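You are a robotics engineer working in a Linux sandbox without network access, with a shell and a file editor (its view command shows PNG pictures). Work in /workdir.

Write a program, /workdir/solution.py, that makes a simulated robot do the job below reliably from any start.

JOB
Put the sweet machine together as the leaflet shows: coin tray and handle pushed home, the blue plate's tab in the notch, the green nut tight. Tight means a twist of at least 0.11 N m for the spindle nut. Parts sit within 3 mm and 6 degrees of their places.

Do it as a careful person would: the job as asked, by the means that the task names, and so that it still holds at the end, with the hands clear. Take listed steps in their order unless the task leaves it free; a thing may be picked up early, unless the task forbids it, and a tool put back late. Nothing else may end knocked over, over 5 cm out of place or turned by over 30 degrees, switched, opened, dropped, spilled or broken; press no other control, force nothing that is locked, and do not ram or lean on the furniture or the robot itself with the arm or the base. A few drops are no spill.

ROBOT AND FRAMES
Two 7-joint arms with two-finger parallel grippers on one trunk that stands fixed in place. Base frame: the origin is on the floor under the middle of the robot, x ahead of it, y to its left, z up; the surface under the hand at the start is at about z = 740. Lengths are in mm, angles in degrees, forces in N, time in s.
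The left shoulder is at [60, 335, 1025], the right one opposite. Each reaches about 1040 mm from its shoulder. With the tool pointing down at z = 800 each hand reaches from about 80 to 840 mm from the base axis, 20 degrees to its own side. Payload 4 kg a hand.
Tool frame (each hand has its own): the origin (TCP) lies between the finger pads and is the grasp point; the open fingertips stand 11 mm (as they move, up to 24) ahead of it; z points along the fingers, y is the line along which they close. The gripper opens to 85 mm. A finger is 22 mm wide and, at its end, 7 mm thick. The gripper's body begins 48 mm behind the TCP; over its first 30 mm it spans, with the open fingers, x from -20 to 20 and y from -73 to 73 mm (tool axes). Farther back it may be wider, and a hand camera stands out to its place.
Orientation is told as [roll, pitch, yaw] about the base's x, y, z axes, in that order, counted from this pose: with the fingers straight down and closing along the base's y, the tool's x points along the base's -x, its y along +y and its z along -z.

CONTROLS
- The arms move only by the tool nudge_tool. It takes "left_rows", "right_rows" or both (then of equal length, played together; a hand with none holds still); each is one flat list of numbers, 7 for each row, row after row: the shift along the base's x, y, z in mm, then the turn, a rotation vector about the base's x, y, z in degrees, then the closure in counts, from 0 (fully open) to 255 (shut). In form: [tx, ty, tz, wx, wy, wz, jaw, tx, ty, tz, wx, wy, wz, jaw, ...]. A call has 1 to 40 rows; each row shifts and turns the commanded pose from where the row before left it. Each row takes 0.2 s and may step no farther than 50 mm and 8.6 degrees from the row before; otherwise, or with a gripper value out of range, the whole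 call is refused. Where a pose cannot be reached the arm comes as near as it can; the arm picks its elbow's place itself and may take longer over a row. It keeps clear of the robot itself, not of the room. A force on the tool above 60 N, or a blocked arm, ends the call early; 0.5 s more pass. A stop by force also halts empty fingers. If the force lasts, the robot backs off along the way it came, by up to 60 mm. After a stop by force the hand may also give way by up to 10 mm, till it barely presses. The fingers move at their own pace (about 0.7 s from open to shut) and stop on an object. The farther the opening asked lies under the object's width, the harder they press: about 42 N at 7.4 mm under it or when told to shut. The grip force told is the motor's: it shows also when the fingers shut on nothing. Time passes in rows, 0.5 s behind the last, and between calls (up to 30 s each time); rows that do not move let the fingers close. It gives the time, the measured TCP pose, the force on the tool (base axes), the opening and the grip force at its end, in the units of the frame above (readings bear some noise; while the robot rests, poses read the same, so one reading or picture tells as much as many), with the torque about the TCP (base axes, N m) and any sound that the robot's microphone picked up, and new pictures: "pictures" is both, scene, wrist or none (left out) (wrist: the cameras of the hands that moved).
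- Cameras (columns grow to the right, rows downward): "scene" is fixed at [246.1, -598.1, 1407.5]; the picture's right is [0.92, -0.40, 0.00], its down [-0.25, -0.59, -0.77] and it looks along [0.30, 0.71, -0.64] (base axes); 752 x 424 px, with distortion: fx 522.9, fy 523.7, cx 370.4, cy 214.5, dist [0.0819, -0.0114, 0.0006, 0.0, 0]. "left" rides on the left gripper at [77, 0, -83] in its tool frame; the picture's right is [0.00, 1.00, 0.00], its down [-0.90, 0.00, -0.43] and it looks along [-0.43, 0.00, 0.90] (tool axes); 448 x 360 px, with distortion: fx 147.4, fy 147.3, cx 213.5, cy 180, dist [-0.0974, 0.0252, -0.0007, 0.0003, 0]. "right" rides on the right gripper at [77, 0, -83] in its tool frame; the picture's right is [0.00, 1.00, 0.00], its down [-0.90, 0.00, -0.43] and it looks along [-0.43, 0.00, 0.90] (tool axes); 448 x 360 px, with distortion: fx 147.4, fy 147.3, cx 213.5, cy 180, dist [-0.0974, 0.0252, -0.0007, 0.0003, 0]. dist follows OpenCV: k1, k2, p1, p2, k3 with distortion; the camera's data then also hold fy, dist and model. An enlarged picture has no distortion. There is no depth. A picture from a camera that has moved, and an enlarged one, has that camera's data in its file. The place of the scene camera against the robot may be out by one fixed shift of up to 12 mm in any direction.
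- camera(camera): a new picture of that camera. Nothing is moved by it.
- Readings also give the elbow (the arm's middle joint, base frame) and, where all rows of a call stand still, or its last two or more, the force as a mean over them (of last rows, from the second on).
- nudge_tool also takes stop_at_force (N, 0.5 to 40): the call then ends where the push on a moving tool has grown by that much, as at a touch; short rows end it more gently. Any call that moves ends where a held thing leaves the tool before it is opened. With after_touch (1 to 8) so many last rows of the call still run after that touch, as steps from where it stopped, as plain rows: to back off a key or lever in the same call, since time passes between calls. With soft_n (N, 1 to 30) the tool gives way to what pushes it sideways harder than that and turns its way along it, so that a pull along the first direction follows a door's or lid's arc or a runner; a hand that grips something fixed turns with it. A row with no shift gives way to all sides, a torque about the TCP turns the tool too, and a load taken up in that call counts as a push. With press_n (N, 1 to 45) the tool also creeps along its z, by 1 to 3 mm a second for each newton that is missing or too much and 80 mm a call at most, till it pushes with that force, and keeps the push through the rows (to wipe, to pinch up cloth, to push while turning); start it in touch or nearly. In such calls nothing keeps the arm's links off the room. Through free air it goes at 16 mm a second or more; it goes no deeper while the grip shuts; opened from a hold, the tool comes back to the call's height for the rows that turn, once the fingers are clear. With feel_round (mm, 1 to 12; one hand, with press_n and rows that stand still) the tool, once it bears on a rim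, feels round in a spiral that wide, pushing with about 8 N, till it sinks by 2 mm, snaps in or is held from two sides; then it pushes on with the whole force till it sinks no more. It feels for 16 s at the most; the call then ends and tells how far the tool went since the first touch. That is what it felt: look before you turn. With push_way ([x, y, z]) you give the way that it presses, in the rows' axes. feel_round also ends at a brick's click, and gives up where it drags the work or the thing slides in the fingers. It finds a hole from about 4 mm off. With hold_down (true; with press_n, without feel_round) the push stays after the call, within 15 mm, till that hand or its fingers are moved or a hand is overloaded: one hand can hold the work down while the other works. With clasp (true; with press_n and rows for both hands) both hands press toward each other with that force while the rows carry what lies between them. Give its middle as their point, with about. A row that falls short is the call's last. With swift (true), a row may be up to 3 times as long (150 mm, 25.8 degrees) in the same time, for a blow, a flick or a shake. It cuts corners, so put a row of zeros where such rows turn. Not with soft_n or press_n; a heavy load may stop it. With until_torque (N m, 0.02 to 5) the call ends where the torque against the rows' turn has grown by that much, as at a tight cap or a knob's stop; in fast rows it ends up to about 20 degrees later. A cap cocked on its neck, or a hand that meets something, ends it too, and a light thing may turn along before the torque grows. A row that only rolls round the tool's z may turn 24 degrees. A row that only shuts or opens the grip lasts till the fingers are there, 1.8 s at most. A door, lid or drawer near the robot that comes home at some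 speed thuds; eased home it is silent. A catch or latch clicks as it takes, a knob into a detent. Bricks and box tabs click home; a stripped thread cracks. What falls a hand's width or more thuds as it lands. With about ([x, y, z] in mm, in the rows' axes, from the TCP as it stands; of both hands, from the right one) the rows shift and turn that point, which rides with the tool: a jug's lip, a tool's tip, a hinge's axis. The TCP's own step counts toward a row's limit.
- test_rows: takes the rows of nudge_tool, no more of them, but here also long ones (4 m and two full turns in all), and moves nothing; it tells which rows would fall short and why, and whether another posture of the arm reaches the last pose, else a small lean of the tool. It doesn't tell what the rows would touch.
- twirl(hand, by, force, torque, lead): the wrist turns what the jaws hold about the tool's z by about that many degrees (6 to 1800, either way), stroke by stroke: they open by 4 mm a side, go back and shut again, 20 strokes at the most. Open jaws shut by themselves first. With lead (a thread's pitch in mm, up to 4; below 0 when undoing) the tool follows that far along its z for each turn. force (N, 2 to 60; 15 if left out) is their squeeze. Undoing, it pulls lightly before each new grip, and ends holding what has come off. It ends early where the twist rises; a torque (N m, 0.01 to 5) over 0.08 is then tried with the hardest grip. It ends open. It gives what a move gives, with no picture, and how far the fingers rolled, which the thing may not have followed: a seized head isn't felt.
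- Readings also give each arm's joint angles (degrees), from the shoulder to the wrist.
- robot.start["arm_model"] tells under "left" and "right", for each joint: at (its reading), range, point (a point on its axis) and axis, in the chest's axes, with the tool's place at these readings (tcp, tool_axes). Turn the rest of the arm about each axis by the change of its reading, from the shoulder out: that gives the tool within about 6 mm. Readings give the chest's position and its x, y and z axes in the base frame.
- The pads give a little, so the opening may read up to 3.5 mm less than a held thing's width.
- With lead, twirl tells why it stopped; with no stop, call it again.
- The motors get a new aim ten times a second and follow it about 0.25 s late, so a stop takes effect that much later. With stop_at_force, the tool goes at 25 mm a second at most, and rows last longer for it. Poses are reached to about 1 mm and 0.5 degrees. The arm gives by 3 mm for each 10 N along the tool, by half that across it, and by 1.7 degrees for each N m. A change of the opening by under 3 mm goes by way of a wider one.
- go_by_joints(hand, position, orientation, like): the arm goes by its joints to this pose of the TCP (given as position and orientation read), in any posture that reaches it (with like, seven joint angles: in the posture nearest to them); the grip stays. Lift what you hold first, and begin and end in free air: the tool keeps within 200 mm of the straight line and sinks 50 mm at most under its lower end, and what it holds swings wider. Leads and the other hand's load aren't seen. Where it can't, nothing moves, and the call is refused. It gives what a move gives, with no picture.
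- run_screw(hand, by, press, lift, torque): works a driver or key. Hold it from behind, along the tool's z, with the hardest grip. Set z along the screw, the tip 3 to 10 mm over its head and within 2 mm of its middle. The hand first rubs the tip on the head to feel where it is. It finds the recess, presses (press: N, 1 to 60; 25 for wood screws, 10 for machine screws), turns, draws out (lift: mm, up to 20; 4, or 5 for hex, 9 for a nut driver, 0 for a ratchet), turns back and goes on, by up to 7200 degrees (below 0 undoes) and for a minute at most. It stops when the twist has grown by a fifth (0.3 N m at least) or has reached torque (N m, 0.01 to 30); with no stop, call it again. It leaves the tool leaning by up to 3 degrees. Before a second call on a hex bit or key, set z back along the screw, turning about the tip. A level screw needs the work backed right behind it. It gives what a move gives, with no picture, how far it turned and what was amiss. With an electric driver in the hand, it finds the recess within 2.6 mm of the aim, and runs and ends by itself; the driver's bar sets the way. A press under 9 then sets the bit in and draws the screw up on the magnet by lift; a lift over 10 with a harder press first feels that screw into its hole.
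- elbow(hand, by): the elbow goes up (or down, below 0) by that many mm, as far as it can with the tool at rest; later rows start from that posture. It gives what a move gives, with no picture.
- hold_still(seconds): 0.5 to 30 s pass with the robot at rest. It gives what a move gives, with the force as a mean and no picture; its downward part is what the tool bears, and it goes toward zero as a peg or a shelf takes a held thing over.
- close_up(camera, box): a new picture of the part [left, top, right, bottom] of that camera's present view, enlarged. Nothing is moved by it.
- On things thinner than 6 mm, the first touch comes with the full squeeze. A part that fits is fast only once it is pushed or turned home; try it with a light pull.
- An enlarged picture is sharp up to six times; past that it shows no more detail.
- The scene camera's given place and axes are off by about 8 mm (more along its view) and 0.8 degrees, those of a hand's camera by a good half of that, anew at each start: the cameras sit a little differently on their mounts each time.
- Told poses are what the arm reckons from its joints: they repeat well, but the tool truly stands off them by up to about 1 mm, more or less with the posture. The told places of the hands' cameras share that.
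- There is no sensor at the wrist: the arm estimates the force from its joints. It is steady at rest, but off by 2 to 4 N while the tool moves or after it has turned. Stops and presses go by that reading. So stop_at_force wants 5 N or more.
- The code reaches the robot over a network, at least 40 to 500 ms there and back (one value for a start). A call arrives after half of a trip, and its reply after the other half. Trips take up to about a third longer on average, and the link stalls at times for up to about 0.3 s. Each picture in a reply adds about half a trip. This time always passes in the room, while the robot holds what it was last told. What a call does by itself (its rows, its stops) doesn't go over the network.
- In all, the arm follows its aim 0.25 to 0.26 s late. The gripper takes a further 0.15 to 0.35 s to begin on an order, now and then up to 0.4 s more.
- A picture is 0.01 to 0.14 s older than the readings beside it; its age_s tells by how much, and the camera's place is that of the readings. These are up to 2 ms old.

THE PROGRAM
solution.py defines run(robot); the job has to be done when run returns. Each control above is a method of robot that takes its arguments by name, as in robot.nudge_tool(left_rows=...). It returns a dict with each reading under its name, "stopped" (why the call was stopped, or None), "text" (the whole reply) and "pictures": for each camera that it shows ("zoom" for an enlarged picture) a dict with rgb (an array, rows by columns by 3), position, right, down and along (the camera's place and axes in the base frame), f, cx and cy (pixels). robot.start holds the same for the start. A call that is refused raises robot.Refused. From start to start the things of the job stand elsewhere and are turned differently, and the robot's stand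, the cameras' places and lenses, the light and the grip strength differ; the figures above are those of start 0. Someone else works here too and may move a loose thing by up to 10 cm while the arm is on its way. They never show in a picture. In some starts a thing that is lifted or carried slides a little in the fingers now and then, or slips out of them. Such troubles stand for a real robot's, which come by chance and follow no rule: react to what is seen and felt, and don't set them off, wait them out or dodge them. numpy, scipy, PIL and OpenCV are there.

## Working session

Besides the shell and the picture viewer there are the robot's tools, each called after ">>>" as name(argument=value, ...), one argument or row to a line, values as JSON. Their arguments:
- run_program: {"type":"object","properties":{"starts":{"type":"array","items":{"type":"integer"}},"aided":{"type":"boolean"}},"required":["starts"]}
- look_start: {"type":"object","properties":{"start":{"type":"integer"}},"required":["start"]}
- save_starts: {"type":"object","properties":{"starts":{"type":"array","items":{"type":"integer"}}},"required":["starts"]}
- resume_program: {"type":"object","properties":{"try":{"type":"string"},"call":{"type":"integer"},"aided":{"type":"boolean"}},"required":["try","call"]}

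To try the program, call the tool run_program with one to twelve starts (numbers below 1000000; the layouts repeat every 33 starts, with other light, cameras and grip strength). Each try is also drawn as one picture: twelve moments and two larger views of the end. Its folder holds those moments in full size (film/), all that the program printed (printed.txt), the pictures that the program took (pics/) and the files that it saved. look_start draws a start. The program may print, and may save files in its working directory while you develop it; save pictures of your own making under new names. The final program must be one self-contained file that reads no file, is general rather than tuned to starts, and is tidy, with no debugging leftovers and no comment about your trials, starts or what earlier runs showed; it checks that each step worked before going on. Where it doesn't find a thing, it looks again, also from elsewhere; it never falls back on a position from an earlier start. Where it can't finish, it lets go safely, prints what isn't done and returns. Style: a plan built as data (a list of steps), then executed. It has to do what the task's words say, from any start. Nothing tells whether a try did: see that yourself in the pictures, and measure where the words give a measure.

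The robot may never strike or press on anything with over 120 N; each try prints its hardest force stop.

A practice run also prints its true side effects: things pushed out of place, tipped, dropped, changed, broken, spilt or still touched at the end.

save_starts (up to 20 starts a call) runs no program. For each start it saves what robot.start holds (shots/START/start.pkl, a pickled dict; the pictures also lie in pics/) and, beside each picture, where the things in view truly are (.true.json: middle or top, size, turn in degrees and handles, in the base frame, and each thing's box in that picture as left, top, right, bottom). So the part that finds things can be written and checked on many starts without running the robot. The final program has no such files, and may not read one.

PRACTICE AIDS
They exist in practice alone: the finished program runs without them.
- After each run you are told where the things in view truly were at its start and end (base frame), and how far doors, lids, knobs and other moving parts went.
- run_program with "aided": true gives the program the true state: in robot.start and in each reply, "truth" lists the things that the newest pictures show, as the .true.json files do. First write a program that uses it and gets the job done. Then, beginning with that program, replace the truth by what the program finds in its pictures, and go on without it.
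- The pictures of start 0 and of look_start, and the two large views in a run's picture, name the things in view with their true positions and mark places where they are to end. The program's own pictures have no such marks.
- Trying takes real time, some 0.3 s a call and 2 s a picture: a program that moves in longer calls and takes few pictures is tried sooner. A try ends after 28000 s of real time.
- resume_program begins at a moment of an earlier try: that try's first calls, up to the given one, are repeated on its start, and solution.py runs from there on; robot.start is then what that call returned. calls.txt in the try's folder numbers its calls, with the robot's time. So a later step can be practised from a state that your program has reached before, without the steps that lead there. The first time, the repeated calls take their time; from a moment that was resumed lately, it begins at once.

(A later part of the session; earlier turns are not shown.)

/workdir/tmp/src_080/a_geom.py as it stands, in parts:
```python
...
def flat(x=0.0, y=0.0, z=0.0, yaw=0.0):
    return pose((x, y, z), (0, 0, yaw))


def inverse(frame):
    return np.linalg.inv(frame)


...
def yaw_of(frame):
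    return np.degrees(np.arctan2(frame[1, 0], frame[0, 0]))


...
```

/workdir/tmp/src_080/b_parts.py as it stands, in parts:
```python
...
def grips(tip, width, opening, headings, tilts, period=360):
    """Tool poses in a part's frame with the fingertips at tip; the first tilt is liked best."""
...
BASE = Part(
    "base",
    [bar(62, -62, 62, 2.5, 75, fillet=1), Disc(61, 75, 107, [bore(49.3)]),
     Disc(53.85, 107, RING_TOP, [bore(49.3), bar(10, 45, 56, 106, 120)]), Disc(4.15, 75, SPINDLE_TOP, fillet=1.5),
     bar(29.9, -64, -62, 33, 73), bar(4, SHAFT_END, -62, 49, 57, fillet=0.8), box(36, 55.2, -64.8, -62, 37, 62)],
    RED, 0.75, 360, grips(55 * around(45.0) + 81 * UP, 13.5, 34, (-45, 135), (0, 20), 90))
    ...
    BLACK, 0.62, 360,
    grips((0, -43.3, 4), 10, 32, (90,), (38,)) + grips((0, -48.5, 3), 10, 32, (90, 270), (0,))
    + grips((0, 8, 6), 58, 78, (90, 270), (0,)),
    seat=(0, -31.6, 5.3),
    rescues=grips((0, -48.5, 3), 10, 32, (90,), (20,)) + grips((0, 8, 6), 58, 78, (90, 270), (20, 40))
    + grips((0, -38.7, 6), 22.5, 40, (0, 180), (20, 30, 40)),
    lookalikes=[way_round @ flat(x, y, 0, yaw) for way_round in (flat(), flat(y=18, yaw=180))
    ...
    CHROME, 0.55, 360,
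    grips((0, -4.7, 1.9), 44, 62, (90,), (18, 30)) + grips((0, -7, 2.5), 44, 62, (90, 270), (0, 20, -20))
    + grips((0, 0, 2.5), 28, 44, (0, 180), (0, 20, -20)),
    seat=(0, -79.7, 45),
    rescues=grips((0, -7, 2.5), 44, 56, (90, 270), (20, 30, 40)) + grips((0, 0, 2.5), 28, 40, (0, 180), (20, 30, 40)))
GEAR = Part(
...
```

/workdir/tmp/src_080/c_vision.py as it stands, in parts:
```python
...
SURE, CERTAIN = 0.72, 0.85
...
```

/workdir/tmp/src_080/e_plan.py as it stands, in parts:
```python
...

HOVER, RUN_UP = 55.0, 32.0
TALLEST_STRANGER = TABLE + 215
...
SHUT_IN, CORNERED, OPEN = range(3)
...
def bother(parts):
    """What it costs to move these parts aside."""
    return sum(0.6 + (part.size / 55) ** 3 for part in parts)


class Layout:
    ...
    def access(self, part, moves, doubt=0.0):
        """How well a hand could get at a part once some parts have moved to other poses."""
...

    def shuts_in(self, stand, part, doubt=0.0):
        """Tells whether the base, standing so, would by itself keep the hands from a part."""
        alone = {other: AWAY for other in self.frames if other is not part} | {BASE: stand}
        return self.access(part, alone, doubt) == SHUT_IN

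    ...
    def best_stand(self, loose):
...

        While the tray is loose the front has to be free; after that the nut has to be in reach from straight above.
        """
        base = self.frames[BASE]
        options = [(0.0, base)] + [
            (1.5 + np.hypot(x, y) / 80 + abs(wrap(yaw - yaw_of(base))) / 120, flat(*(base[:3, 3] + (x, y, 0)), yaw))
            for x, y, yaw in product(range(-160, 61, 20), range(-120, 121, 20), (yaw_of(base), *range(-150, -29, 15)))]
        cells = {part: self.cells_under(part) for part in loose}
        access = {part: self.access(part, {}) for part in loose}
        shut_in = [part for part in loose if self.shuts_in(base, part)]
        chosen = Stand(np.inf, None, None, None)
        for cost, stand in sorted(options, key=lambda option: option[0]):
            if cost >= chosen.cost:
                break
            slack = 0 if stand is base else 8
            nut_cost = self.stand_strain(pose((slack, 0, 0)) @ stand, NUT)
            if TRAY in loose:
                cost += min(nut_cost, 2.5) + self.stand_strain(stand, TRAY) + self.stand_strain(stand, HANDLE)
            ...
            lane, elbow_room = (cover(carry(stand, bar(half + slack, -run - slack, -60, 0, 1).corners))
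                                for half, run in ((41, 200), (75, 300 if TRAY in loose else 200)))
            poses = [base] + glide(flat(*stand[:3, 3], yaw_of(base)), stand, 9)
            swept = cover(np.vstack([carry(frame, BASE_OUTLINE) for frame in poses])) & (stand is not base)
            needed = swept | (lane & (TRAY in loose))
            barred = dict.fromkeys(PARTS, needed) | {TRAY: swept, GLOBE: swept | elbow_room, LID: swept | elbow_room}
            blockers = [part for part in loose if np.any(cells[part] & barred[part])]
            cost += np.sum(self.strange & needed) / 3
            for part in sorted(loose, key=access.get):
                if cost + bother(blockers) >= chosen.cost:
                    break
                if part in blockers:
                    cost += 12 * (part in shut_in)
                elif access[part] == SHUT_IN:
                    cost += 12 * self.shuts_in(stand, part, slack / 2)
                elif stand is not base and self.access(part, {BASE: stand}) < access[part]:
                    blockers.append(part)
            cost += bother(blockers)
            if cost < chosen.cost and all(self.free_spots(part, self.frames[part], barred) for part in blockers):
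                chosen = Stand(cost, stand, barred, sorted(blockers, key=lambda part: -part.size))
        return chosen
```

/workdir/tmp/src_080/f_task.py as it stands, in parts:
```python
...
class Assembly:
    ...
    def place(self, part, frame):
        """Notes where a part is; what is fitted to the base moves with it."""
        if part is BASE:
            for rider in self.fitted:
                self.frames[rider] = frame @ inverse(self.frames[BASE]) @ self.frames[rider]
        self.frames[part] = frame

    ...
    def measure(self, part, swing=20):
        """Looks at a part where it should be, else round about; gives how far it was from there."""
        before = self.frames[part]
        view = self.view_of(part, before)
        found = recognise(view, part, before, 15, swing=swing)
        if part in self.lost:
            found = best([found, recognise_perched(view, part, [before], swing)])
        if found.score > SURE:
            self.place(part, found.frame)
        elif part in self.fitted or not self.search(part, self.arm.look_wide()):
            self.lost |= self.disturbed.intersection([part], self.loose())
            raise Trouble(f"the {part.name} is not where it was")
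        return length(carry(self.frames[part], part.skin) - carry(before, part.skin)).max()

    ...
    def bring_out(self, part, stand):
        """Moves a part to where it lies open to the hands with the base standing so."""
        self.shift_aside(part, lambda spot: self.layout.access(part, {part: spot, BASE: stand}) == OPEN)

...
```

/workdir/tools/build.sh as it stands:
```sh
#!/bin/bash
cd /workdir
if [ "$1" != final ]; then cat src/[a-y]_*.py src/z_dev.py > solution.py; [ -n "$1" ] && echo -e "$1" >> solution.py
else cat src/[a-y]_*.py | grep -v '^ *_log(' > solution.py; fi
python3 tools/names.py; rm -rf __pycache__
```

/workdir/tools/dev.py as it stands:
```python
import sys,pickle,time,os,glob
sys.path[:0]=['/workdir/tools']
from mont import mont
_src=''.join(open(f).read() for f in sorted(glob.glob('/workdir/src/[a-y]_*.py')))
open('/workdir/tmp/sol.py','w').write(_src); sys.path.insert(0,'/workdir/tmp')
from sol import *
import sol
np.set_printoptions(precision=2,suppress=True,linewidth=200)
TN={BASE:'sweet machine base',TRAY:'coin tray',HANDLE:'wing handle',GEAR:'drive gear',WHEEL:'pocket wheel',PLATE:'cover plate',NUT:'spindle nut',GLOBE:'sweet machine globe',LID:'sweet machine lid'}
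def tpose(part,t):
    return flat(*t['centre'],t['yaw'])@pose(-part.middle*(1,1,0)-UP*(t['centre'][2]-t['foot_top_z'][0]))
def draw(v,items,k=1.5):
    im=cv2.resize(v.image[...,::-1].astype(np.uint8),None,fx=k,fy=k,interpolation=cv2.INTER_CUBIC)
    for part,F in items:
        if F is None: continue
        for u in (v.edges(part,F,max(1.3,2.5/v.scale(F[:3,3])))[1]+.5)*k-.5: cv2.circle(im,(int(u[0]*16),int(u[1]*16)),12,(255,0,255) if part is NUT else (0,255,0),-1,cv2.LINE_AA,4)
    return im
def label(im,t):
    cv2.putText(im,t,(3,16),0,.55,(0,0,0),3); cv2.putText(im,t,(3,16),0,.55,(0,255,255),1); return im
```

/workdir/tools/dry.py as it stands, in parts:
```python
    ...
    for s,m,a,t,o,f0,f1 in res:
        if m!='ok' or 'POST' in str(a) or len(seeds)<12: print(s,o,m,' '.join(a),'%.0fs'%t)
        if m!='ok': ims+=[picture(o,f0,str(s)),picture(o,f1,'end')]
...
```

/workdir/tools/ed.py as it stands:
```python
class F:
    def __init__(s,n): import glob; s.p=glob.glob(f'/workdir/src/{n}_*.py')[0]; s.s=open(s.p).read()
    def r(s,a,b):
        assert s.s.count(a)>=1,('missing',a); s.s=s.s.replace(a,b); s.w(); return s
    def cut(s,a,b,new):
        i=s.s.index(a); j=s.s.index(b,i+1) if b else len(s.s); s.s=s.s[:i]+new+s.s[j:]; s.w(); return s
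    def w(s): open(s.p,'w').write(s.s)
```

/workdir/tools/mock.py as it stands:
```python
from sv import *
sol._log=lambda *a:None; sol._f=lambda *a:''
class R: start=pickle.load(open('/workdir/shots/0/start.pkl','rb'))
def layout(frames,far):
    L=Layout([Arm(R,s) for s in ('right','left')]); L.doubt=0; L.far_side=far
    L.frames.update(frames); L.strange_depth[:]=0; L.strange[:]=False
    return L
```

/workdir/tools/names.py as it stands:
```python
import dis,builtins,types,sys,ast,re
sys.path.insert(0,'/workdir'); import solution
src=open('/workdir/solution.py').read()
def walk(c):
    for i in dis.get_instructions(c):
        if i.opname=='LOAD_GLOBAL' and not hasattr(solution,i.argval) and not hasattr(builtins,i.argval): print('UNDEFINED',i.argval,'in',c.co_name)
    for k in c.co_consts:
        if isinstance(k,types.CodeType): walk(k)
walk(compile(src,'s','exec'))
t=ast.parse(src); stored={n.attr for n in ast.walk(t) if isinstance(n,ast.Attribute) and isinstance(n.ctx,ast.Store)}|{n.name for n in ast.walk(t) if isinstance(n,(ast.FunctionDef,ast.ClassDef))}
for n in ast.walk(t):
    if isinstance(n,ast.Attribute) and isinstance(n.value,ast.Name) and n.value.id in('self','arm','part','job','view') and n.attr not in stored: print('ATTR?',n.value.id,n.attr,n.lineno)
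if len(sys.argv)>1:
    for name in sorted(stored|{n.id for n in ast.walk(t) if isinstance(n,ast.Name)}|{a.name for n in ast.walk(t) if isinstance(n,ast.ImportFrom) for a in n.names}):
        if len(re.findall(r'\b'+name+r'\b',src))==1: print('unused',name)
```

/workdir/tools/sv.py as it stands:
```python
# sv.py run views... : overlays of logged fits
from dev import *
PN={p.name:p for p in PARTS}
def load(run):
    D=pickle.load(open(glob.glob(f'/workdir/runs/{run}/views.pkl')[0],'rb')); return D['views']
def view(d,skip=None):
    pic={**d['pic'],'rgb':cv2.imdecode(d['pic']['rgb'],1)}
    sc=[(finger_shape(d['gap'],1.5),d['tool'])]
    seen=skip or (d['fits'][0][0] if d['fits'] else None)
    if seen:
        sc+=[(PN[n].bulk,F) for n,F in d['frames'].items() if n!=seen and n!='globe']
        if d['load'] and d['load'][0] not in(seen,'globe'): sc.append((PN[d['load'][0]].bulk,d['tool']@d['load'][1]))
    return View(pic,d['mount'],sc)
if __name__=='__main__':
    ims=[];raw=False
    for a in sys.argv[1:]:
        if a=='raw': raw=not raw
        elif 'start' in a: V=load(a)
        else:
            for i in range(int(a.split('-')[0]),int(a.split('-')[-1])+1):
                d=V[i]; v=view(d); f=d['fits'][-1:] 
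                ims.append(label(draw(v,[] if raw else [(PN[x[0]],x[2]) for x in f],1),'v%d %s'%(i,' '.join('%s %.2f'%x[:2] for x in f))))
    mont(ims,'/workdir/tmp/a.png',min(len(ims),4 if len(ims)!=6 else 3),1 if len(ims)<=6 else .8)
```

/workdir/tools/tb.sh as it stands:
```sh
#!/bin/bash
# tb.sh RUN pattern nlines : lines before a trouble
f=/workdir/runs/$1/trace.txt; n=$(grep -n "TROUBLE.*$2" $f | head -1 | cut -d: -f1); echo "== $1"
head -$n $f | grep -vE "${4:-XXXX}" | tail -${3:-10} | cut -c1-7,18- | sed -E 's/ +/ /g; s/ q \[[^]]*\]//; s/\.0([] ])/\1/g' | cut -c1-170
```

```bash
cd /workdir/tools; cat > /tmp/w.py <<'E'
from sv import *
for r in ('080_start86','080_start169'):
    V=load(r); print(r,[(i,round(d['t']),d['truth']['pocket wheel']['centre'][:2]) for i,d in enumerate(V) if 45<d['t']<95 and 'pocket wheel' in d['truth']][-7:])
V=load('080_start26'); print([(i,round(d['t']),d['truth']['sweet machine base']['centre'][:2]) for i,d in enumerate(V) if 380<d['t']<430])
E
PYTHONPATH=.:$PYTHONPATH python3 /tmp/w.py; python3 sv.py 080_start59 57 080_start92 59 080_start26 77;  ./tb.sh 080_start92 "no room" 12 " \. n|travel"; grep -E "> (shift_aside|drag|bring_out)|< best_stand|TROUBLE|PLINTH" ../runs/080_start92/trace.txt | cut -c1-7,18-150
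```

```text
080_start86 [(13, 46, [471.0, 222.0]), (14, 60, [471.0, 222.0]), (15, 64, [471.0, 222.0]), (16, 67, [471.0, 222.0]), (17, 71, [471.0, 222.0]), (18, 75, [497.0, 283.0]), (19, 88, [497.0, 283.0])]
080_start169 [(19, 84, [525.0, 191.0]), (20, 84, [525.0, 191.0]), (21, 84, [525.0, 191.0]), (22, 84, [525.0, 191.0]), (23, 84, [525.0, 191.0]), (24, 84, [525.0, 191.0]), (25, 84, [525.0, 191.0])]
[(70, 388, [522.0, -34.0]), (71, 388, [522.0, -34.0]), (72, 388, [522.0, -34.0]), (73, 388, [522.0, -34.0]), (74, 388, [522.0, -34.0]), (75, 398, [522.0, -34.0]), (76, 406, [573.0, -24.0]), (77, 425, [573.0, -24.0]), (78, 425, [573.0, -24.0]), (79, 425, [573.0, -24.0])]
== 080_start92
 509.2 > seating wing handle [502.2 -71.4 785] y-48.8 l0.0
 509.2 FIT v81 wing handle 1.49 [502.1 -71.8 785] y-48.7 l0.2 n1 TRUE d[0 -0.9] y-48 l4 z784
 509.2 SEATING wing handle 1.49 False
 509.2 < seating True
 509.2 VERIFY wing handle [0.3 -0.4 0] [0.2 0 0] 0.4
 509.2 < is_home True
 509.2 > fit_part drive gear
 509.2 > lay_ready drive gear
 509.2 > make_way drive gear
 509.2 > bring_out drive gear [562.1 -18.9 740] y-48.8 l0.0
 509.2 > shift_aside drive gear .
 509.2 TROUBLE no room to move the drive gear to
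  43.2  PLINTH 752.0
 162.7  PLINTH 748.0
 162.7  < best_stand Stand(2.8 [550.7 -24.7 740.0] y-60.0 l0.0 (spindle nut))
 162.7  > bring_out spindle nut [550.7 -24.7 740.0] y-60.0 l0.0
 162.7   > shift_aside spindle nut .
 193.0  < best_stand Stand(2.2 [550.7 -24.7 740.0] y-60.0 l0.0 ())
 193.0  > drag [550.7 -24.7 740.0] y-60.0 l0.0
 227.1  < best_stand Stand(2.0 [561.8 -7.0 740.7] y-60.0 l0.0 ())
 227.1  > drag [561.8 -7.0 740.7] y-60.0 l0.0
 253.3  < best_stand Stand(1.5 [561.7 -19.5 740.0] y-47.7 l0.0 (cover plate))
 253.3  > bring_out cover plate [561.7 -19.5 740.0] y-47.7 l0.0
 253.3   > shift_aside cover plate .
 360.7  < best_stand Stand(0.1 [562.1 -18.8 740.3] y-48.8 l0.0 ())
 389.4    TROUBLE the base is not where it was
 509.2   > bring_out drive gear [562.1 -18.9 740.0] y-48.8 l0.0
 509.2    > shift_aside drive gear .
 509.2     TROUBLE no room to move the drive gear to
 554.3   > bring_out drive gear [561.2 -19.8 740.0] y-47.8 l0.0
 554.3    > shift_aside drive gear .
 554.3     TROUBLE no room to move the drive gear to
 599.1   > bring_out drive gear [561.2 -20.0 740.0] y-47.8 l0.0
 599.1    > shift_aside drive gear .
 599.1     TROUBLE no room to move the drive gear to
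 643.0   > bring_out drive gear [561.3 -19.8 740.0] y-47.8 l0.0
 643.0    > shift_aside drive gear .
 643.0     TROUBLE no room to move the drive gear to
 688.6   > bring_out drive gear [561.3 -20.0 740.0] y-47.8 l0.0
 688.6    > shift_aside drive gear .
 688.6     TROUBLE no room to move the drive gear to
 734.2   > bring_out drive gear [561.3 -19.8 740.0] y-47.8 l0.0
 734.2    > shift_aside drive gear .
 734.2     TROUBLE no room to move the drive gear to
 779.9   > bring_out drive gear [561.3 -19.7 740.0] y-47.7 l0.0
 779.9    > shift_aside drive gear .
```

View /workdir/tmp/a.png

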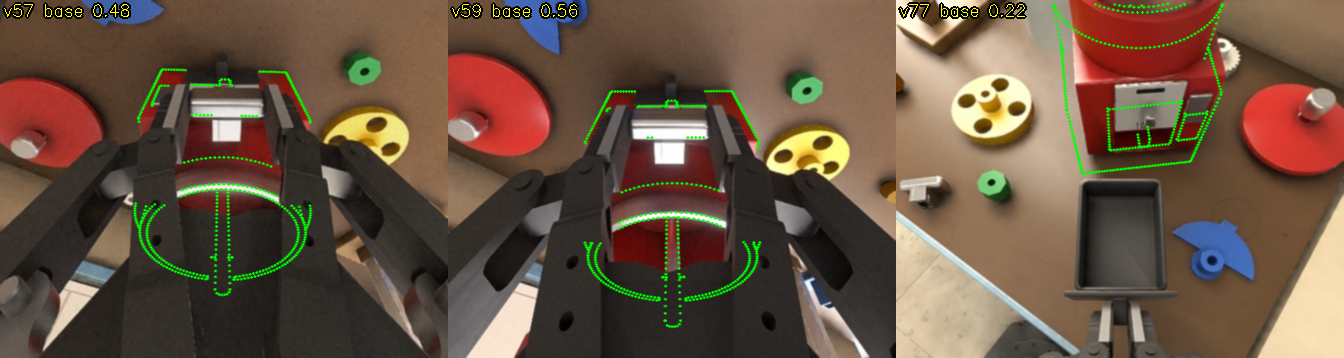

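```bash
cd /workdir/tools && cat > /tmp/e.py <<'E'
from ed import F
b=F('b')
b.r('''grips((0, -43.3, 4), 10, 32, (90,), (38,)) + grips((0, -48.5, 3), 10, 32, (90, 270), (0,))''','''grips((0, -43.3, 4), 10, 32, (90,), (38,)) + grips((0, -48.5, 3), 10, 32, (90,), (0,))''')
b.r('''rescues=grips((0, -48.5, 3), 10, 32, (90,), (20,)) +''','''rescues=grips((0, -48.5, 3), 10, 32, (90,), (20,)) + grips((0, -48.5, 3), 10, 32, (270,), (0,))
    +''')
b.r('''(90, 270), (20, 40))
    + grips((0, -38.7''','''(90, 270), (20, 40)) + grips((0, -38.7''')
b.r('''grips((0, -7, 2.5), 44, 62, (90, 270), (0, 20, -20))''','''grips((0, -7, 2.5), 44, 62, (90,), (0, 20, -20))''')
b.r('''    rescues=grips((0, -7, 2.5), 44, 56, (90, 270), (20, 30, 40)) + grips(''','''    rescues=grips((0, -7, 2.5), 44, 56, (90, 270), (20, 0, -20, 30, 40))
    + grips(''')
e=F('e')
e.r('''access = {part: self.access(part, {}) for part in loose}''','''stuck = [part for part in loose if self.access(part, {}, SPARE) == SHUT_IN]''')
e.r('''shut_in = [part for part in loose if self.shuts_in(base, part)]''','''behind_base = [part for part in stuck if self.shuts_in(base, part, SPARE)]''')
e.r('def shuts_in(self, stand, part, doubt=0.0):','def shuts_in(self, stand, part, doubt):')
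e.cut('''            for part in sorted(loose, key=access.get):''','''            cost += bother(blockers)
''','''            for part in dict.fromkeys(stuck + loose):
                if cost + bother(blockers) >= chosen.cost:
                    break
                if part in blockers:
                    cost += 12 * (part in behind_base)
                elif part in stuck:
                    cost += 12 * self.shuts_in(stand, part, SPARE + slack / 2)
                elif self.access(part, {BASE: stand}, SPARE) < OPEN:
                    blockers.append(part)
''')
e.r('HOVER, RUN_UP = 55.0, 32.0','HOVER, RUN_UP, SPARE = 55.0, 32.0, 2.0')
f=F('f')
f.r('self.layout.access(part, {part: spot, BASE: stand}) == OPEN','self.layout.access(part, {part: spot, BASE: stand}, 2 * SPARE) == OPEN')
f.r('''        if found.score > SURE:
            self.place(part, found.frame)
''','''        if found.score > SURE:
            self.place(part, found.frame @ flat(yaw=0 if part.period else yaw_of(inverse(found.frame) @ before)))
''')
E
PYTHONPATH=.:$PYTHONPATH python3 /tmp/e.py; awk 'length>120' ../src/[a-y]*.py | grep -v _log
sed -i "s/if m!='ok' or 'POST' in str(a) or len(seeds)<12/if m!='ok' or 'POST' in str(a) or len(seeds)<12 or len(a)>5/" dry.py
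time timeout 575 python3 dry.py -26:0 15 46 75 91 1000:1070 2>&1 | tail -40 | cut -c1-200
```

```text
15 [100  50] ok gear drag wheel POST( tray 491 stray 66 cost 3.9 t20 [ 694. -287.]) tray tray 31s
1000 [ 0 50] FAIL push the wing handle hom: no room to move the wing handle to drag tray 70s
1003 [  0 -50] ok tray wheel drag handle tray handle TIGHT(andle 4) 21s
1005 [ 50 -50] FAIL push the coin tray home: no room to move the globe to gear nut drag 8s
1008 [ 50 -50] ok drag nut tray globe handle handle TIGHT(andle 3) 14s
1010 [100 -50] ok plate drag globe TIGHT(andle -3) handle handle 8s
1033 [ 50 100] ok nut drag globe tray tray POST( tray 12 stray 35 cost 4.6 t38 [588. 165.]) handle 8s
1047 [ 0 50] FAIL push the coin tray home: no room to move the globe to handle drag 12s
1057 [100   0] FAIL make room in front of th: no room to move the lid to  3s
1067 [  0 100] ok plate drag tray globe TIGHT(andle 3) handle handle 11s
failed 4 of 100 tight 10 moves 2.46 time 7.8 base moved max 122
real	6m47.292s
user	12m46.559s
sys	0m1.959s
```

```bash
cd /workdir/tools; time timeout 575 python3 dry.py 1057 300:440 2>&1 | tail -40 | cut -c1-200
```

```text
1057 [100   0] FAIL make room in front of th: no room to move the lid to  5s
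failed 1 of 141 tight 9 moves 2.09 time 5.4 base moved max 89
real	6m25.291s
user	12m35.153s
sys	0m0.794s
```

View /workdir/tmp/a.png

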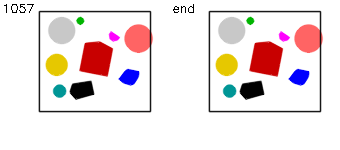

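```bash
cd /workdir; tools/build.sh; cp -r src tmp/src_081
```

```text
(no output)
```

>>> run_program(
  starts=[92,125,87,90,94,170,178,180],
  aided=true,
)

```text
start 92: the program ran to its end; ended at 881 s after 436 calls; force stops 0; side effects: none; picture: runs/081_start92/film.png
truly, at the start (base frame, mm): sweet machine base middle [551.0, -32.0, 813.0], turned -2.0 degrees; coin tray middle [379.0, -60.0, 753.0], turned 170.0 degrees; wing handle middle [352.0, 101.0, 748.0], turned 133.0 degrees; drive gear middle [704.0, -60.0, 749.0], turned 89.0 degrees; pocket wheel middle [479.0, 121.0, 751.0], turned -66.0 degrees; cover plate middle [477.0, -186.0, 747.0], turned -89.0 degrees; sweet machine globe middle [654.0, 144.0, 790.0], turned -59.0 degrees; sweet machine lid middle [653.0, -187.0, 761.0], turned -95.0 degrees; spindle nut middle [455.0, -72.0, 748.0], turned 78.0 degrees; square post middle [540.0, 280.0, 841.0], turned -90.0 degrees; square post middle [620.0, 280.0, 841.0], turned -90.0 degrees; brass thumb nut middle [435.0, 250.0, 748.0], turned 90.0 degrees; brass thumb nut middle [400.0, 310.0, 748.0], turned 90.0 degrees; post block middle [580.0, 280.0, 754.0], turned -90.0 degrees; peg hook middle [467.0, 451.0, 769.0], turned -90.0 degrees; peg hook middle [467.0, 517.0, 769.0], turned -90.0 degrees
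truly, at the end (base frame, mm): sweet machine base middle [557.0, -3.0, 813.0], turned -77.0 degrees; coin tray middle [535.0, -9.0, 758.0], turned -77.0 degrees; wing handle middle [488.0, -18.0, 792.0], turned -77.0 degrees; drive gear middle [566.0, -2.0, 824.0], turned 98.0 degrees; pocket wheel middle [566.0, -1.0, 844.0], turned -78.0 degrees; cover plate middle [584.0, 3.0, 862.0], turned -78.0 degrees; sweet machine globe middle [567.0, -1.0, 897.0], turned -48.0 degrees; sweet machine lid middle [566.0, -1.0, 960.0], turned -110.0 degrees; spindle nut middle [566.0, -1.0, 878.0], turned 58.0 degrees; peg hook middle [467.0, 517.0, 769.0], turned -90.0 degrees; peg hook middle [467.0, 451.0, 769.0], turned -90.0 degrees; small cooking oil bottle middle [585.0, -435.0, 801.0], turned -16.0 degrees; bottle cap middle [482.0, -500.0, 749.0], turned 90.0 degrees; peg hook middle [467.0, 583.0, 769.0], turned -90.0 degrees; bottle cap middle [494.0, -440.0, 749.0], turned 90.0 degrees; bottle cap middle [494.0, -560.0, 749.0], turned 90.0 degrees
The sweet machine is put together.
t 880.6 real 776 views 105

start 125: the program ran to its end; ended at 881 s after 445 calls; force stops 0; side effects: none; picture: runs/081_start125/film.png
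truly, at the start (base frame, mm): sweet machine base middle [551.0, -32.0, 813.0], turned -2.0 degrees; coin tray middle [379.0, -60.0, 753.0], turned 170.0 degrees; wing handle middle [352.0, 101.0, 748.0], turned 133.0 degrees; drive gear middle [704.0, -60.0, 749.0], turned 89.0 degrees; pocket wheel middle [479.0, 121.0, 751.0], turned -66.0 degrees; cover plate middle [477.0, -186.0, 747.0], turned -89.0 degrees; sweet machine globe middle [654.0, 144.0, 790.0], turned -59.0 degrees; sweet machine lid middle [653.0, -187.0, 761.0], turned -95.0 degrees; spindle nut middle [455.0, -72.0, 748.0], turned 78.0 degrees; square post middle [540.0, 280.0, 841.0], turned -90.0 degrees; square post middle [620.0, 280.0, 841.0], turned -90.0 degrees; brass thumb nut middle [435.0, 250.0, 748.0], turned 90.0 degrees; brass thumb nut middle [400.0, 310.0, 748.0], turned 90.0 degrees; post block middle [580.0, 280.0, 754.0], turned -90.0 degrees; peg hook middle [467.0, 451.0, 769.0], turned -90.0 degrees; peg hook middle [467.0, 517.0, 769.0], turned -90.0 degrees
truly, at the end (base frame, mm): sweet machine base middle [549.0, 1.0, 813.0], turned -65.0 degrees; coin tray middle [528.0, -10.0, 758.0], turned -65.0 degrees; wing handle middle [485.0, -28.0, 792.0], turned -65.0 degrees; drive gear middle [557.0, 5.0, 824.0], turned 80.0 degrees; pocket wheel middle [558.0, 5.0, 844.0], turned -67.0 degrees; cover plate middle [575.0, 13.0, 862.0], turned -67.0 degrees; sweet machine globe middle [558.0, 5.0, 897.0], turned -66.0 degrees; sweet machine lid middle [558.0, 5.0, 960.0], turned -100.0 degrees; spindle nut middle [558.0, 5.0, 878.0], turned 70.0 degrees; peg hook middle [467.0, 517.0, 769.0], turned -90.0 degrees; peg hook middle [467.0, 451.0, 769.0], turned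 -90.0 degrees; small cooking oil bottle middle [585.0, -435.0, 801.0], turned -16.0 degrees; bottle cap middle [482.0, -500.0, 749.0], turned 90.0 degrees; peg hook middle [467.0, 583.0, 769.0], turned -90.0 degrees; bottle cap middle [494.0, -440.0, 749.0], turned 90.0 degrees; hook rest middle [495.0, 550.0, 754.0], turned -90.0 degrees
The sweet machine is put together.
t 881.3 real 812 views 107

start 87: the program ran to its end; ended at 700 s after 424 calls; force stops 0; side effects: none; picture: runs/081_start87/film.png
truly, at the start (base frame, mm): sweet machine base middle [631.0, 67.0, 813.0], turned -101.0 degrees; coin tray middle [357.0, 80.0, 753.0], turned -34.0 degrees; wing handle middle [458.0, 94.0, 748.0], turned -68.0 degrees; drive gear middle [361.0, 331.0, 749.0], turned 31.0 degrees; pocket wheel middle [487.0, 240.0, 751.0], turned -125.0 degrees; cover plate middle [474.0, -92.0, 747.0], turned 178.0 degrees; sweet machine globe middle [667.0, 246.0, 790.0], turned -91.0 degrees; sweet machine lid middle [661.0, -130.0, 762.0], turned -93.0 degrees; spindle nut middle [385.0, -29.0, 748.0], turned 107.0 degrees; square post middle [540.0, 380.0, 841.0], turned -90.0 degrees; square post middle [620.0, 380.0, 841.0], turned -90.0 degrees; brass thumb nut middle [435.0, 350.0, 748.0], turned 90.0 degrees; small soy sauce bottle middle [585.0, -260.0, 801.0], turned 3.0 degrees; brass thumb nut middle [400.0, 410.0, 748.0], turned 90.0 degrees; post block middle [580.0, 380.0, 754.0], turned -90.0 degrees; bottle cap middle [482.0, -280.0, 749.0], turned 90.0 degrees
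truly, at the end (base frame, mm): sweet machine base middle [631.0, 67.0, 813.0], turned -101.0 degrees; coin tray middle [608.0, 71.0, 758.0], turned -101.0 degrees; wing handle middle [562.0, 81.0, 792.0], turned -101.0 degrees; drive gear middle [640.0, 65.0, 824.0], turned 29.0 degrees; pocket wheel middle [640.0, 65.0, 844.0], turned -102.0 degrees; cover plate middle [658.0, 62.0, 862.0], turned -103.0 degrees; sweet machine globe middle [640.0, 65.0, 897.0], turned -103.0 degrees; sweet machine lid middle [640.0, 65.0, 960.0], turned -106.0 degrees; spindle nut middle [640.0, 65.0, 878.0], turned 124.0 degrees; square post middle [540.0, 380.0, 841.0], turned -90.0 degrees; peg hook middle [467.0, 551.0, 769.0], turned -90.0 degrees; square post middle [620.0, 380.0, 841.0], turned -90.0 degrees; bottle cap middle [494.0, -460.0, 749.0], turned 90.0 degrees; bottle cap middle [482.0, -400.0, 749.0], turned 90.0 degrees; peg hook middle [467.0, 617.0, 769.0], turned -90.0 degrees; brass thumb nut middle [400.0, 410.0, 748.0], turned 90.0 degrees
The sweet machine is put together.
t 700.1 real 713 views 112

start 90: the program ran to its end; ended at 913 s after 449 calls; force stops 0; side effects: none; picture: runs/081_start90/film.png
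truly, at the start (base frame, mm): sweet machine base middle [713.0, 75.0, 813.0], turned -92.0 degrees; coin tray middle [507.0, 48.0, 753.0], turned -77.0 degrees; wing handle middle [641.0, 198.0, 748.0], turned 128.0 degrees; drive gear middle [432.0, 241.0, 749.0], turned 53.0 degrees; pocket wheel middle [551.0, 241.0, 751.0], turned 88.0 degrees; cover plate middle [591.0, -59.0, 747.0], turned 90.0 degrees; sweet machine globe middle [758.0, 229.0, 790.0], turned -107.0 degrees; sweet machine lid middle [752.0, -103.0, 761.0], turned -26.0 degrees; spindle nut middle [468.0, -98.0, 748.0], turned -169.0 degrees; square post middle [640.0, 380.0, 841.0], turned -90.0 degrees; brass thumb nut middle [535.0, 350.0, 748.0], turned 90.0 degrees; brass thumb nut middle [500.0, 410.0, 748.0], turned 90.0 degrees; square post middle [720.0, 380.0, 841.0], turned -90.0 degrees; post block middle [680.0, 380.0, 754.0], turned -90.0 degrees; peg hook middle [567.0, 551.0, 769.0], turned -90.0 degrees; bottle cap middle [582.0, -280.0, 749.0], turned 90.0 degrees
truly, at the end (base frame, mm): sweet machine base middle [677.0, 94.0, 813.0], turned -92.0 degrees; coin tray middle [654.0, 94.0, 758.0], turned -92.0 degrees; wing handle middle [606.0, 96.0, 792.0], turned -92.0 degrees; drive gear middle [686.0, 94.0, 824.0], turned 53.0 degrees; pocket wheel middle [686.0, 94.0, 844.0], turned 89.0 degrees; cover plate middle [704.0, 94.0, 862.0], turned -92.0 degrees; sweet machine globe middle [685.0, 94.0, 897.0], turned -111.0 degrees; sweet machine lid middle [684.0, 95.0, 960.0], turned -25.0 degrees; spindle nut middle [686.0, 94.0, 878.0], turned 178.0 degrees; square post middle [640.0, 380.0, 841.0], turned -90.0 degrees; brass thumb nut middle [500.0, 410.0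, 748.0], turned 90.0 degrees; peg hook middle [567.0, 551.0, 769.0], turned -90.0 degrees; bottle cap middle [594.0, -460.0, 749.0], turned 90.0 degrees; peg hook middle [567.0, 617.0, 769.0], turned -90.0 degrees; bottle cap middle [582.0, -400.0, 749.0], turned 90.0 degrees; brass thumb nut middle [535.0, 350.0, 748.0], turned 90.0 degrees
put the lid on: the lid is not firm in the fingers
put the lid on: the lid is not firm in the fingers
The sweet machine is put together.
t 913.0 real 802 views 114

start 94: the program ran to its end; ended at 761 s after 407 calls; force stops 0; side effects: none; picture: runs/081_start94/film.png
truly, at the start (base frame, mm): sweet machine base middle [694.0, 83.0, 813.0], turned -91.0 degrees; coin tray middle [471.0, 51.0, 753.0], turned -95.0 degrees; wing handle middle [572.0, 65.0, 748.0], turned 174.0 degrees; drive gear middle [473.0, 277.0, 749.0], turned -62.0 degrees; pocket wheel middle [606.0, 239.0, 751.0], turned -81.0 degrees; cover plate middle [545.0, -51.0, 747.0], turned 16.0 degrees; sweet machine globe middle [750.0, 238.0, 790.0], turned -100.0 degrees; sweet machine lid middle [754.0, -78.0, 761.0], turned -103.0 degrees; spindle nut middle [558.0, 138.0, 748.0], turned -84.0 degrees; square post middle [640.0, 380.0, 841.0], turned -90.0 degrees; brass thumb nut middle [535.0, 350.0, 748.0], turned 90.0 degrees; brass thumb nut middle [500.0, 410.0, 748.0], turned 90.0 degrees; square post middle [720.0, 380.0, 841.0], turned -90.0 degrees; post block middle [680.0, 380.0, 754.0], turned -90.0 degrees; peg hook middle [567.0, 551.0, 769.0], turned -90.0 degrees; bottle cap middle [582.0, -280.0, 749.0], turned 90.0 degrees
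truly, at the end (base frame, mm): sweet machine base middle [695.0, 83.0, 813.0], turned -91.0 degrees; coin tray middle [671.0, 82.0, 758.0], turned -91.0 degrees; wing handle middle [624.0, 85.0, 792.0], turned -91.0 degrees; drive gear middle [703.0, 83.0, 824.0], turned -97.0 degrees; pocket wheel middle [704.0, 83.0, 844.0], turned -91.0 degrees; cover plate middle [722.0, 82.0, 862.0], turned -94.0 degrees; sweet machine globe middle [704.0, 83.0, 897.0], turned -99.0 degrees; sweet machine lid middle [705.0, 82.0, 960.0], turned -104.0 degrees; spindle nut middle [704.0, 83.0, 878.0], turned -91.0 degrees; brass thumb nut middle [500.0, 410.0, 748.0], turned 90.0 degrees; square post middle [640.0, 380.0, 841.0], turned -90.0 degrees; peg hook middle [567.0, 551.0, 769.0], turned -90.0 degrees; bottle cap middle [594.0, -460.0, 749.0], turned 90.0 degrees; bottle cap middle [582.0, -400.0, 749.0], turned 90.0 degrees; peg hook middle [567.0, 617.0, 769.0], turned -90.0 degrees; brass thumb nut middle [535.0, 350.0, 748.0], turned 90.0 degrees
The sweet machine is put together.
t 761.1 real 722 views 102

start 170: the program ran to its end; ended at 895 s after 429 calls; force stops 0; side effects: none; picture: runs/081_start170/film.png
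truly, at the start (base frame, mm): sweet machine base middle [622.0, -80.0, 813.0], turned -176.0 degrees; coin tray middle [475.0, -112.0, 753.0], turned -75.0 degrees; wing handle middle [372.0, -50.0, 748.0], turned 39.0 degrees; drive gear middle [357.0, 134.0, 749.0], turned -136.0 degrees; pocket wheel middle [480.0, 18.0, 751.0], turned -177.0 degrees; cover plate middle [471.0, -223.0, 747.0], turned -95.0 degrees; sweet machine globe middle [653.0, 108.0, 790.0], turned -77.0 degrees; sweet machine lid middle [629.0, -241.0, 761.0], turned -83.0 degrees; spindle nut middle [387.0, -224.0, 748.0], turned 56.0 degrees; square post middle [540.0, 230.0, 841.0], turned -90.0 degrees; square post middle [620.0, 230.0, 841.0], turned -90.0 degrees; brass thumb nut middle [435.0, 200.0, 748.0], turned 90.0 degrees; brass thumb nut middle [400.0, 260.0, 748.0], turned 90.0 degrees; post block middle [580.0, 230.0, 754.0], turned -90.0 degrees; small soy sauce bottle middle [585.0, -410.0, 801.0], turned 3.0 degrees; bottle cap middle [482.0, -430.0, 749.0], turned 90.0 degrees
truly, at the end (base frame, mm): sweet machine base middle [621.0, -76.0, 813.0], turned -88.0 degrees; coin tray middle [598.0, -76.0, 758.0], turned -87.0 degrees; wing handle middle [550.0, -78.0, 792.0], turned -88.0 degrees; drive gear middle [630.0, -75.0, 824.0], turned -138.0 degrees; pocket wheel middle [631.0, -75.0, 844.0], turned -178.0 degrees; cover plate middle [648.0, -75.0, 862.0], turned -89.0 degrees; sweet machine globe middle [630.0, -75.0, 897.0], turned -106.0 degrees; sweet machine lid middle [630.0, -74.0, 960.0], turned -81.0 degrees; spindle nut middle [630.0, -75.0, 878.0], turned 47.0 degrees; peg hook middle [467.0, 467.0, 769.0], turned -90.0 degrees; small cooking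 oil bottle middle [585.0, -485.0, 801.0], turned -16.0 degrees; peg hook middle [467.0, 533.0, 769.0], turned -90.0 degrees; peg hook middle [467.0, 401.0, 769.0], turned -90.0 degrees; small soy sauce bottle middle [585.0, -410.0, 801.0], turned 3.0 degrees; bottle cap middle [494.0, -490.0, 749.0], turned 90.0 degrees; hook rest middle [495.0, 500.0, 754.0], turned -90.0 degrees
tighten the nut: the cover plate does not sit right
The sweet machine is put together.
t 894.8 real 793 views 111

start 178: the program ran to its end; ended at 835 s after 484 calls; force stops 0; side effects: none; picture: runs/081_start178/film.png
truly, at the start (base frame, mm): sweet machine base middle [750.0, 24.0, 813.0], turned -92.0 degrees; coin tray middle [482.0, 186.0, 753.0], turned 93.0 degrees; wing handle middle [509.0, 96.0, 748.0], turned 108.0 degrees; drive gear middle [462.0, 283.0, 749.0], turned 39.0 degrees; pocket wheel middle [610.0, 192.0, 751.0], turned -86.0 degrees; cover plate middle [526.0, -140.0, 747.0], turned 16.0 degrees; sweet machine globe middle [750.0, 192.0, 790.0], turned -103.0 degrees; sweet machine lid middle [753.0, -134.0, 761.0], turned -77.0 degrees; spindle nut middle [634.0, 63.0, 748.0], turned -52.0 degrees; square post middle [640.0, 330.0, 841.0], turned -90.0 degrees; brass thumb nut middle [535.0, 300.0, 748.0], turned 90.0 degrees; brass thumb nut middle [500.0, 360.0, 748.0], turned 90.0 degrees; square post middle [720.0, 330.0, 841.0], turned -90.0 degrees; small soy sauce bottle middle [685.0, -310.0, 801.0], turned 3.0 degrees; bottle cap middle [582.0, -330.0, 749.0], turned 90.0 degrees; post block middle [680.0, 330.0, 754.0], turned -90.0 degrees
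truly, at the end (base frame, mm): sweet machine base middle [667.0, 47.0, 813.0], turned -87.0 degrees; coin tray middle [644.0, 46.0, 758.0], turned -87.0 degrees; wing handle middle [597.0, 43.0, 792.0], turned -87.0 degrees; drive gear middle [677.0, 47.0, 824.0], turned 44.0 degrees; pocket wheel middle [676.0, 48.0, 844.0], turned -87.0 degrees; cover plate middle [695.0, 48.0, 862.0], turned -90.0 degrees; sweet machine globe middle [675.0, 47.0, 897.0], turned -100.0 degrees; sweet machine lid middle [675.0, 48.0, 960.0], turned -44.0 degrees; spindle nut middle [676.0, 47.0, 878.0], turned -42.0 degrees; peg hook middle [567.0, 501.0, 769.0], turned -90.0 degrees; peg hook middle [567.0, 567.0, 769.0], turned -90.0 degrees; hook bar middle [472.0, 600.0, 753.0], turned -90.0 degrees; bottle cap middle [582.0, -450.0, 749.0], turned 90.0 degrees; bottle cap middle [594.0, -510.0, 749.0], turned 90.0 degrees; brass thumb nut middle [500.0, 360.0, 748.0], turned 90.0 degrees; square post middle [640.0, 330.0, 841.0], turned -90.0 degrees
push the wing handle home: the wing handle does not lie in the fingers as it should
The sweet machine is put together.
t 835.4 real 787 views 129

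start 180: the program ran to its end; ended at 856 s after 481 calls; force stops 0; side effects: none; picture: runs/081_start180/film.png
truly, at the start (base frame, mm): sweet machine base middle [773.0, -17.0, 813.0], turned 179.0 degrees; coin tray middle [599.0, -259.0, 753.0], turned 71.0 degrees; wing handle middle [557.0, 194.0, 748.0], turned -77.0 degrees; drive gear middle [498.0, 85.0, 749.0], turned -4.0 degrees; pocket wheel middle [547.0, -103.0, 751.0], turned -92.0 degrees; cover plate middle [652.0, -48.0, 747.0], turned -84.0 degrees; sweet machine globe middle [687.0, 156.0, 790.0], turned 103.0 degrees; sweet machine lid middle [767.0, -197.0, 761.0], turned -87.0 degrees; spindle nut middle [497.0, -208.0, 748.0], turned -19.0 degrees; square post middle [640.0, 280.0, 841.0], turned -90.0 degrees; brass thumb nut middle [535.0, 250.0, 748.0], turned 90.0 degrees; brass thumb nut middle [500.0, 310.0, 748.0], turned 90.0 degrees; bottle cap middle [582.0, -380.0, 749.0], turned 90.0 degrees; square post middle [720.0, 280.0, 841.0], turned -90.0 degrees; small soy sauce bottle middle [685.0, -360.0, 801.0], turned 3.0 degrees; bottle cap middle [594.0, -440.0, 749.0], turned 90.0 degrees
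truly, at the end (base frame, mm): sweet machine base middle [641.0, -7.0, 813.0], turned -106.0 degrees; coin tray middle [619.0, 0.0, 758.0], turned -106.0 degrees; wing handle middle [573.0, 12.0, 792.0], turned -106.0 degrees; drive gear middle [649.0, -10.0, 824.0], turned 10.0 degrees; pocket wheel middle [650.0, -10.0, 844.0], turned -106.0 degrees; cover plate middle [667.0, -14.0, 862.0], turned -106.0 degrees; sweet machine globe middle [650.0, -9.0, 897.0], turned 88.0 degrees; sweet machine lid middle [650.0, -9.0, 960.0], turned -72.0 degrees; spindle nut middle [650.0, -9.0, 878.0], turned -15.0 degrees; hook bar middle [472.0, 550.0, 753.0], turned -90.0 degrees; peg hook middle [567.0, 517.0, 769.0], turned -90.0 degrees; peg hook middle [567.0, 451.0, 769.0], turned -90.0 degrees; bottle cap middle [582.0, -500.0, 749.0], turned 90.0 degrees; peg hook middle [567.0, 583.0, 769.0], turned -90.0 degrees; bottle cap middle [594.0, -440.0, 749.0], turned 90.0 degrees; hook rest middle [595.0, 550.0, 754.0], turned -90.0 degrees
push the wing handle home: the wing handle is not firm in the fingers
The sweet machine is put together.
t 855.7 real 823 views 126
```

```bash
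cd /workdir; grep -E "VERIFY cover|STROKE|FIT.*cover plate.* 85[0-9]\." runs/081_start170/trace.txt | cut -c1-7,18-150 | sed -E 's/ +/ /g' | tail -12; tools/tb.sh 080_start95 "does not go in" 400 "XX" | grep -E "HELD|FIT.*(globe|base)|TROUBLE" | head -12; grep -h "FIT.*cover plate.* 85[0-9]\.[0-9]\]" runs/0{76,77,80,81}_*/trace.txt | awk '{print $(NF-1),$NF}' | sort | uniq -c
```

```text
 617.8 STROKE 942 relief 0.00 False
 632.7 STROKE 1170 relief 0.05 False
 647.5 STROKE 1393 relief 0.05 False
 662.2 STROKE 1616 relief -0.05 False
 677.1 STROKE 1845 relief 0.04 False
 695.6 STROKE 2067 relief 0.00 False
 722.5 STROKE 2163 relief 0.75 True
 725.9 FIT v86 cover plate 0.96 [630.7 -75.4 857.5] y-88.2 l2.5 n1 TRUE d[1.4 -0.8] y-89 l2 z853
 725.9 VERIFY cover plate [-0.1 -0.1 2.5] [0.1 -2.5 -0.6] 3.0
 781.1 STROKE 2166 relief 0.44 True
 784.5 FIT v98 cover plate 1.01 [630.5 -75.6 852.5] y-88.9 l0.9 n1 TRUE d[1.2 -0.3] y-89 l2 z853
 784.5 VERIFY cover plate [-0.0 -0.1 -2.5] [0.2 -0.8 -1.2] -2.2
 629.1 FIT v95 base 1.20 [664.5 -55.1 740.3] y-55.5 l0.1 n3 TRUE d[0.1 -1.2] y-56 l0 z740
 629.1 HELD cover plate [-2.15 0.68 -1.25] [-0 -2.5 2.2]
 636.1 HELD cover plate [-2.03 0.84 -0.80] [-0.1 -2.5 2.2]
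 643.8 HELD cover plate [-1.46 0.79 -1.69] [-0.2 -2.8 2.1]
 656.5 FIT v99 base 1.18 [664.9 -55.2 740.4] y-55.5 l0.1 n3 TRUE d[0.4 -1.3] y-56 l0 z740
 677.5 FIT v102 base 1.22 [664.8 -55 740.3] y-55.6 l0.1 n3 TRUE d[0.4 -1.1] y-56 l0 z740
 677.5 HELD spindle nut [0.50 1.10 0.26] [0.3 -0.1 0.1]
 684.3 HELD spindle nut [0.44 0.88 0.25] [0.1 0.2 0.2]
 699.1 FIT v105 base 1.19 [664.6 -55 740.2] y-55.6 l0.1 n3 TRUE d[0.2 -1.1] y-56 l0 z740
 707.3 FIT v107 base 1.17 [664.8 -55 740.3] y-55.6 l0.1 n3 TRUE d[0.3 -1.1] y-56 l0 z740
 876.3 FIT v109 base 1.18 [664.6 -55.1 740.1] y-55.6 l0.1 n3 TRUE d[0.2 -1.2] y-56 l0 z740
 876.3 FIT v111 base 1.18 [664.6 -55.1 740.1] y-55.6 l0.1 n3 TRUE d[0.1 -1.2] y-56 l0 z740
      2 l0 z740
      1 l1 z854
     37 l2 z853
      1 l3 z852
      3 l3 z853
      4 l4 z851
      1 l5 z850
      4 l5 z851
      3 l6 z849
      1 l6 z850
      1 l6 z851
      7 l7 z848
      7 l7 z849
```

```bash
cd /workdir; tools/tb.sh 080_start95 "does not go in" 400 "XX" | awk '/fit_part globe/{f=1} f' | grep -vE "measure_load|> |< " | sed -E 's/ Tz.* g / g /' | cut -c1-135 | sed -n '6,26p'; grep -h "VERIFY cover" runs/0{76,77,80,81}_*/trace.txt | awk '{print $NF}' | sort -n | tr '\n' ' '; for r in runs/0{76,77,80,81}_*; do grep -h "FIT.*cover plate.* 85[0-9]\.[0-9]\]" $r/trace.txt | tail -1; done | awk '{print $(NF-1),$NF}' | sort | uniq -c
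```

```text
 921.1 HELD globe [3.02 0.43 -3.29] [0.3 2.3 -0.2]
 937.4 FIT v119 globe 0.85 [666.5 -57.3 864.8] y-26.1 l1.5 n1 TRUE d[-1.5 -4.3] y-100 l2 z859
 937.4 FIT v119 globe 0.86 [669.1 -57.8 864] y-27 l2.7 n5 TRUE d[1.1 -4.8] y-100 l2 z859
 937.4 HELD globe [5.94 -0.11 -2.79] [0.8 4.5 0.5]
 953.2 FIT v120 globe 0.90 [667.8 -55.8 863.5] y-27.1 l0.9 n1 TRUE d[-0.2 -2.8] y-100 l1 z859
 953.2 HELD globe [6.41 0.08 -2.62] [1 4.5 1.2]
 959.4 FIT v121 globe 0.90 [667.8 -55.1 863.2] y-26.5 l1.2 n1 TRUE d[0.8 -4.1] y-99 l1 z859
 959.4 HELD globe [6.95 -0.12 -2.81] [1.2 4.7 1.5]
 969.3 FIT v122 globe 0.91 [667.7 -56 863.2] y-26 l0.6 n1 TRUE d[-0.3 -3] y-99 l1 z858
 969.3 HELD globe [6.66 0.50 -2.49] [0.8 4.6 1.3]
 979.2 FIT v123 globe 0.91 [667.3 -55.8 863.5] y-26.6 l1.3 n1 TRUE d[0.3 -3.8] y-99 l1 z859
 979.2 HELD globe [7.45 0.03 -2.78] [0.9 4.9 1.6]
 988.9 FIT v124 globe 0.94 [667.5 -55.9 862.9] y-26.3 l1.3 n1 TRUE d[-0.5 -3.9] y-99 l0 z859
 988.9 HELD globe [7.32 0.51 -2.62] [0.6 4.9 1.5]
 998.8 FIT v125 globe 0.88 [667.4 -54.8 863.5] y-26.6 l1.8 n1 TRUE d[0.4 -4.8] y-99 l1 z859
 998.8 FIT v125 globe 0.88 [667.4 -54.8 863.5] y-26.6 l1.8 n5 TRUE d[0.4 -4.8] y-99 l1 z859
 998.8 HELD globe [8.42 0.37 -2.98] [0.9 5.5 1.7]
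1014.5 FIT v126 globe 0.87 [670.4 -57.8 863.4] y-26.5 l1.5 n1 TRUE d[0.4 -3.8] y-99 l1 z859
1014.5 FIT v126 globe 0.87 [670.4 -57.8 863.4] y-26.5 l1.5 n5 TRUE d[0.4 -3.8] y-99 l1 z859
1014.5 HELD globe [8.43 0.14 -2.43] [1.2 5.6 1.7]
1032.7 FIT v127 globe 0.86 [665.5 -55.3 863.2] y-26.8 l0.7 n1 TRUE d[-0.5 -4.3] y-99 l1 z859
-5.6 -4.5 -3.8 -3.6 -3.4 -3.2 -3.2 -3.2 -3.2 -3.1 -3.1 -2.9 -2.8 -2.7 -2.6 -2.6 -2.5 -2.5 -2.4 -2.4 -2.3 -2.3 -2.3 -2.2 -2.2 -2.2 -2.2 -2.1 -2.0 -2.0 -2.0 -2.0 -1.9 -1.8 -1.7 -1.7 -1.7 -1.6 -1.5 -1.5 -1.4 -1.4 -1.3 -1.3 -1.2 -1.2 -1.1 -0.8 -0.8 -0.6 -0.6 -0.4 -0.4 -0.3 -0.1 0.1 0.1 0.9 1.0 1.0 1.1 1.8 2.0 2.8 3.0 3.0      32 l2 z853
```

```bash
cd /workdir/tools; ./tb.sh 080_start95 "does not go in" 400 "XX" | awk '/fit_part globe/{f=1} f' | grep -E "FIT|HELD" | head -6 | cut -c1-130; grep -h "FIT.* globe .* 86[0-9]\.[0-9]\]" ../runs/0{76,77,80,81}_*/trace.txt | grep -v "y-26\.\|y-27\." | awk '{print $7}' | sort -n | tr '\n' ' '; python3 sv.py 080_start95 117 118 120
```

```text
 900.4 FIT v115 globe 1.22 [725.4 157.5 741] y-12.7 l0 n1 TRUE d[1.4 -0.5] y-92 l0 z740
 903.8 FIT v116 globe 1.21 [725.7 157.6 741.2] y-19.3 l0.1 n1 TRUE d[1.7 -0.4] y-92 l0 z740
 921.1 FIT v117 base 0.97 [666.1 -54 741] y-56.1 l0.1 n3 TRUE d[1.6 -0] y-56 l0 z740
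 921.1 FIT v118 globe 0.72 [667.8 -57.6 918.9] y-25 l2.9 n1 TRUE d[1.8 -2.6] y-99 l3 z916
 921.1 FIT v118 globe 0.84 [666.1 -58.1 923] y-25.4 l2.5 n5 TRUE d[0.1 -3.1] y-99 l3 z916
 921.1 HELD globe [3.02 0.43 -3.29] [0.3 2.3 -0.2]
0.52 0.54 0.63 0.84 0.85 0.85 0.85 0.86 0.87 0.88 0.88 0.91 0.91 0.92 0.92 0.92 0.96 0.97 1.00 1.01 1.02 1.03 1.04 1.04 1.05 1.05 1.06 1.06 1.06 1.06 1.06 1.08 1.08 1.08 1.09 1.09 1.11 1.11 1.11 1.12 1.12 1.14 1.15 1.15 1.20 
```

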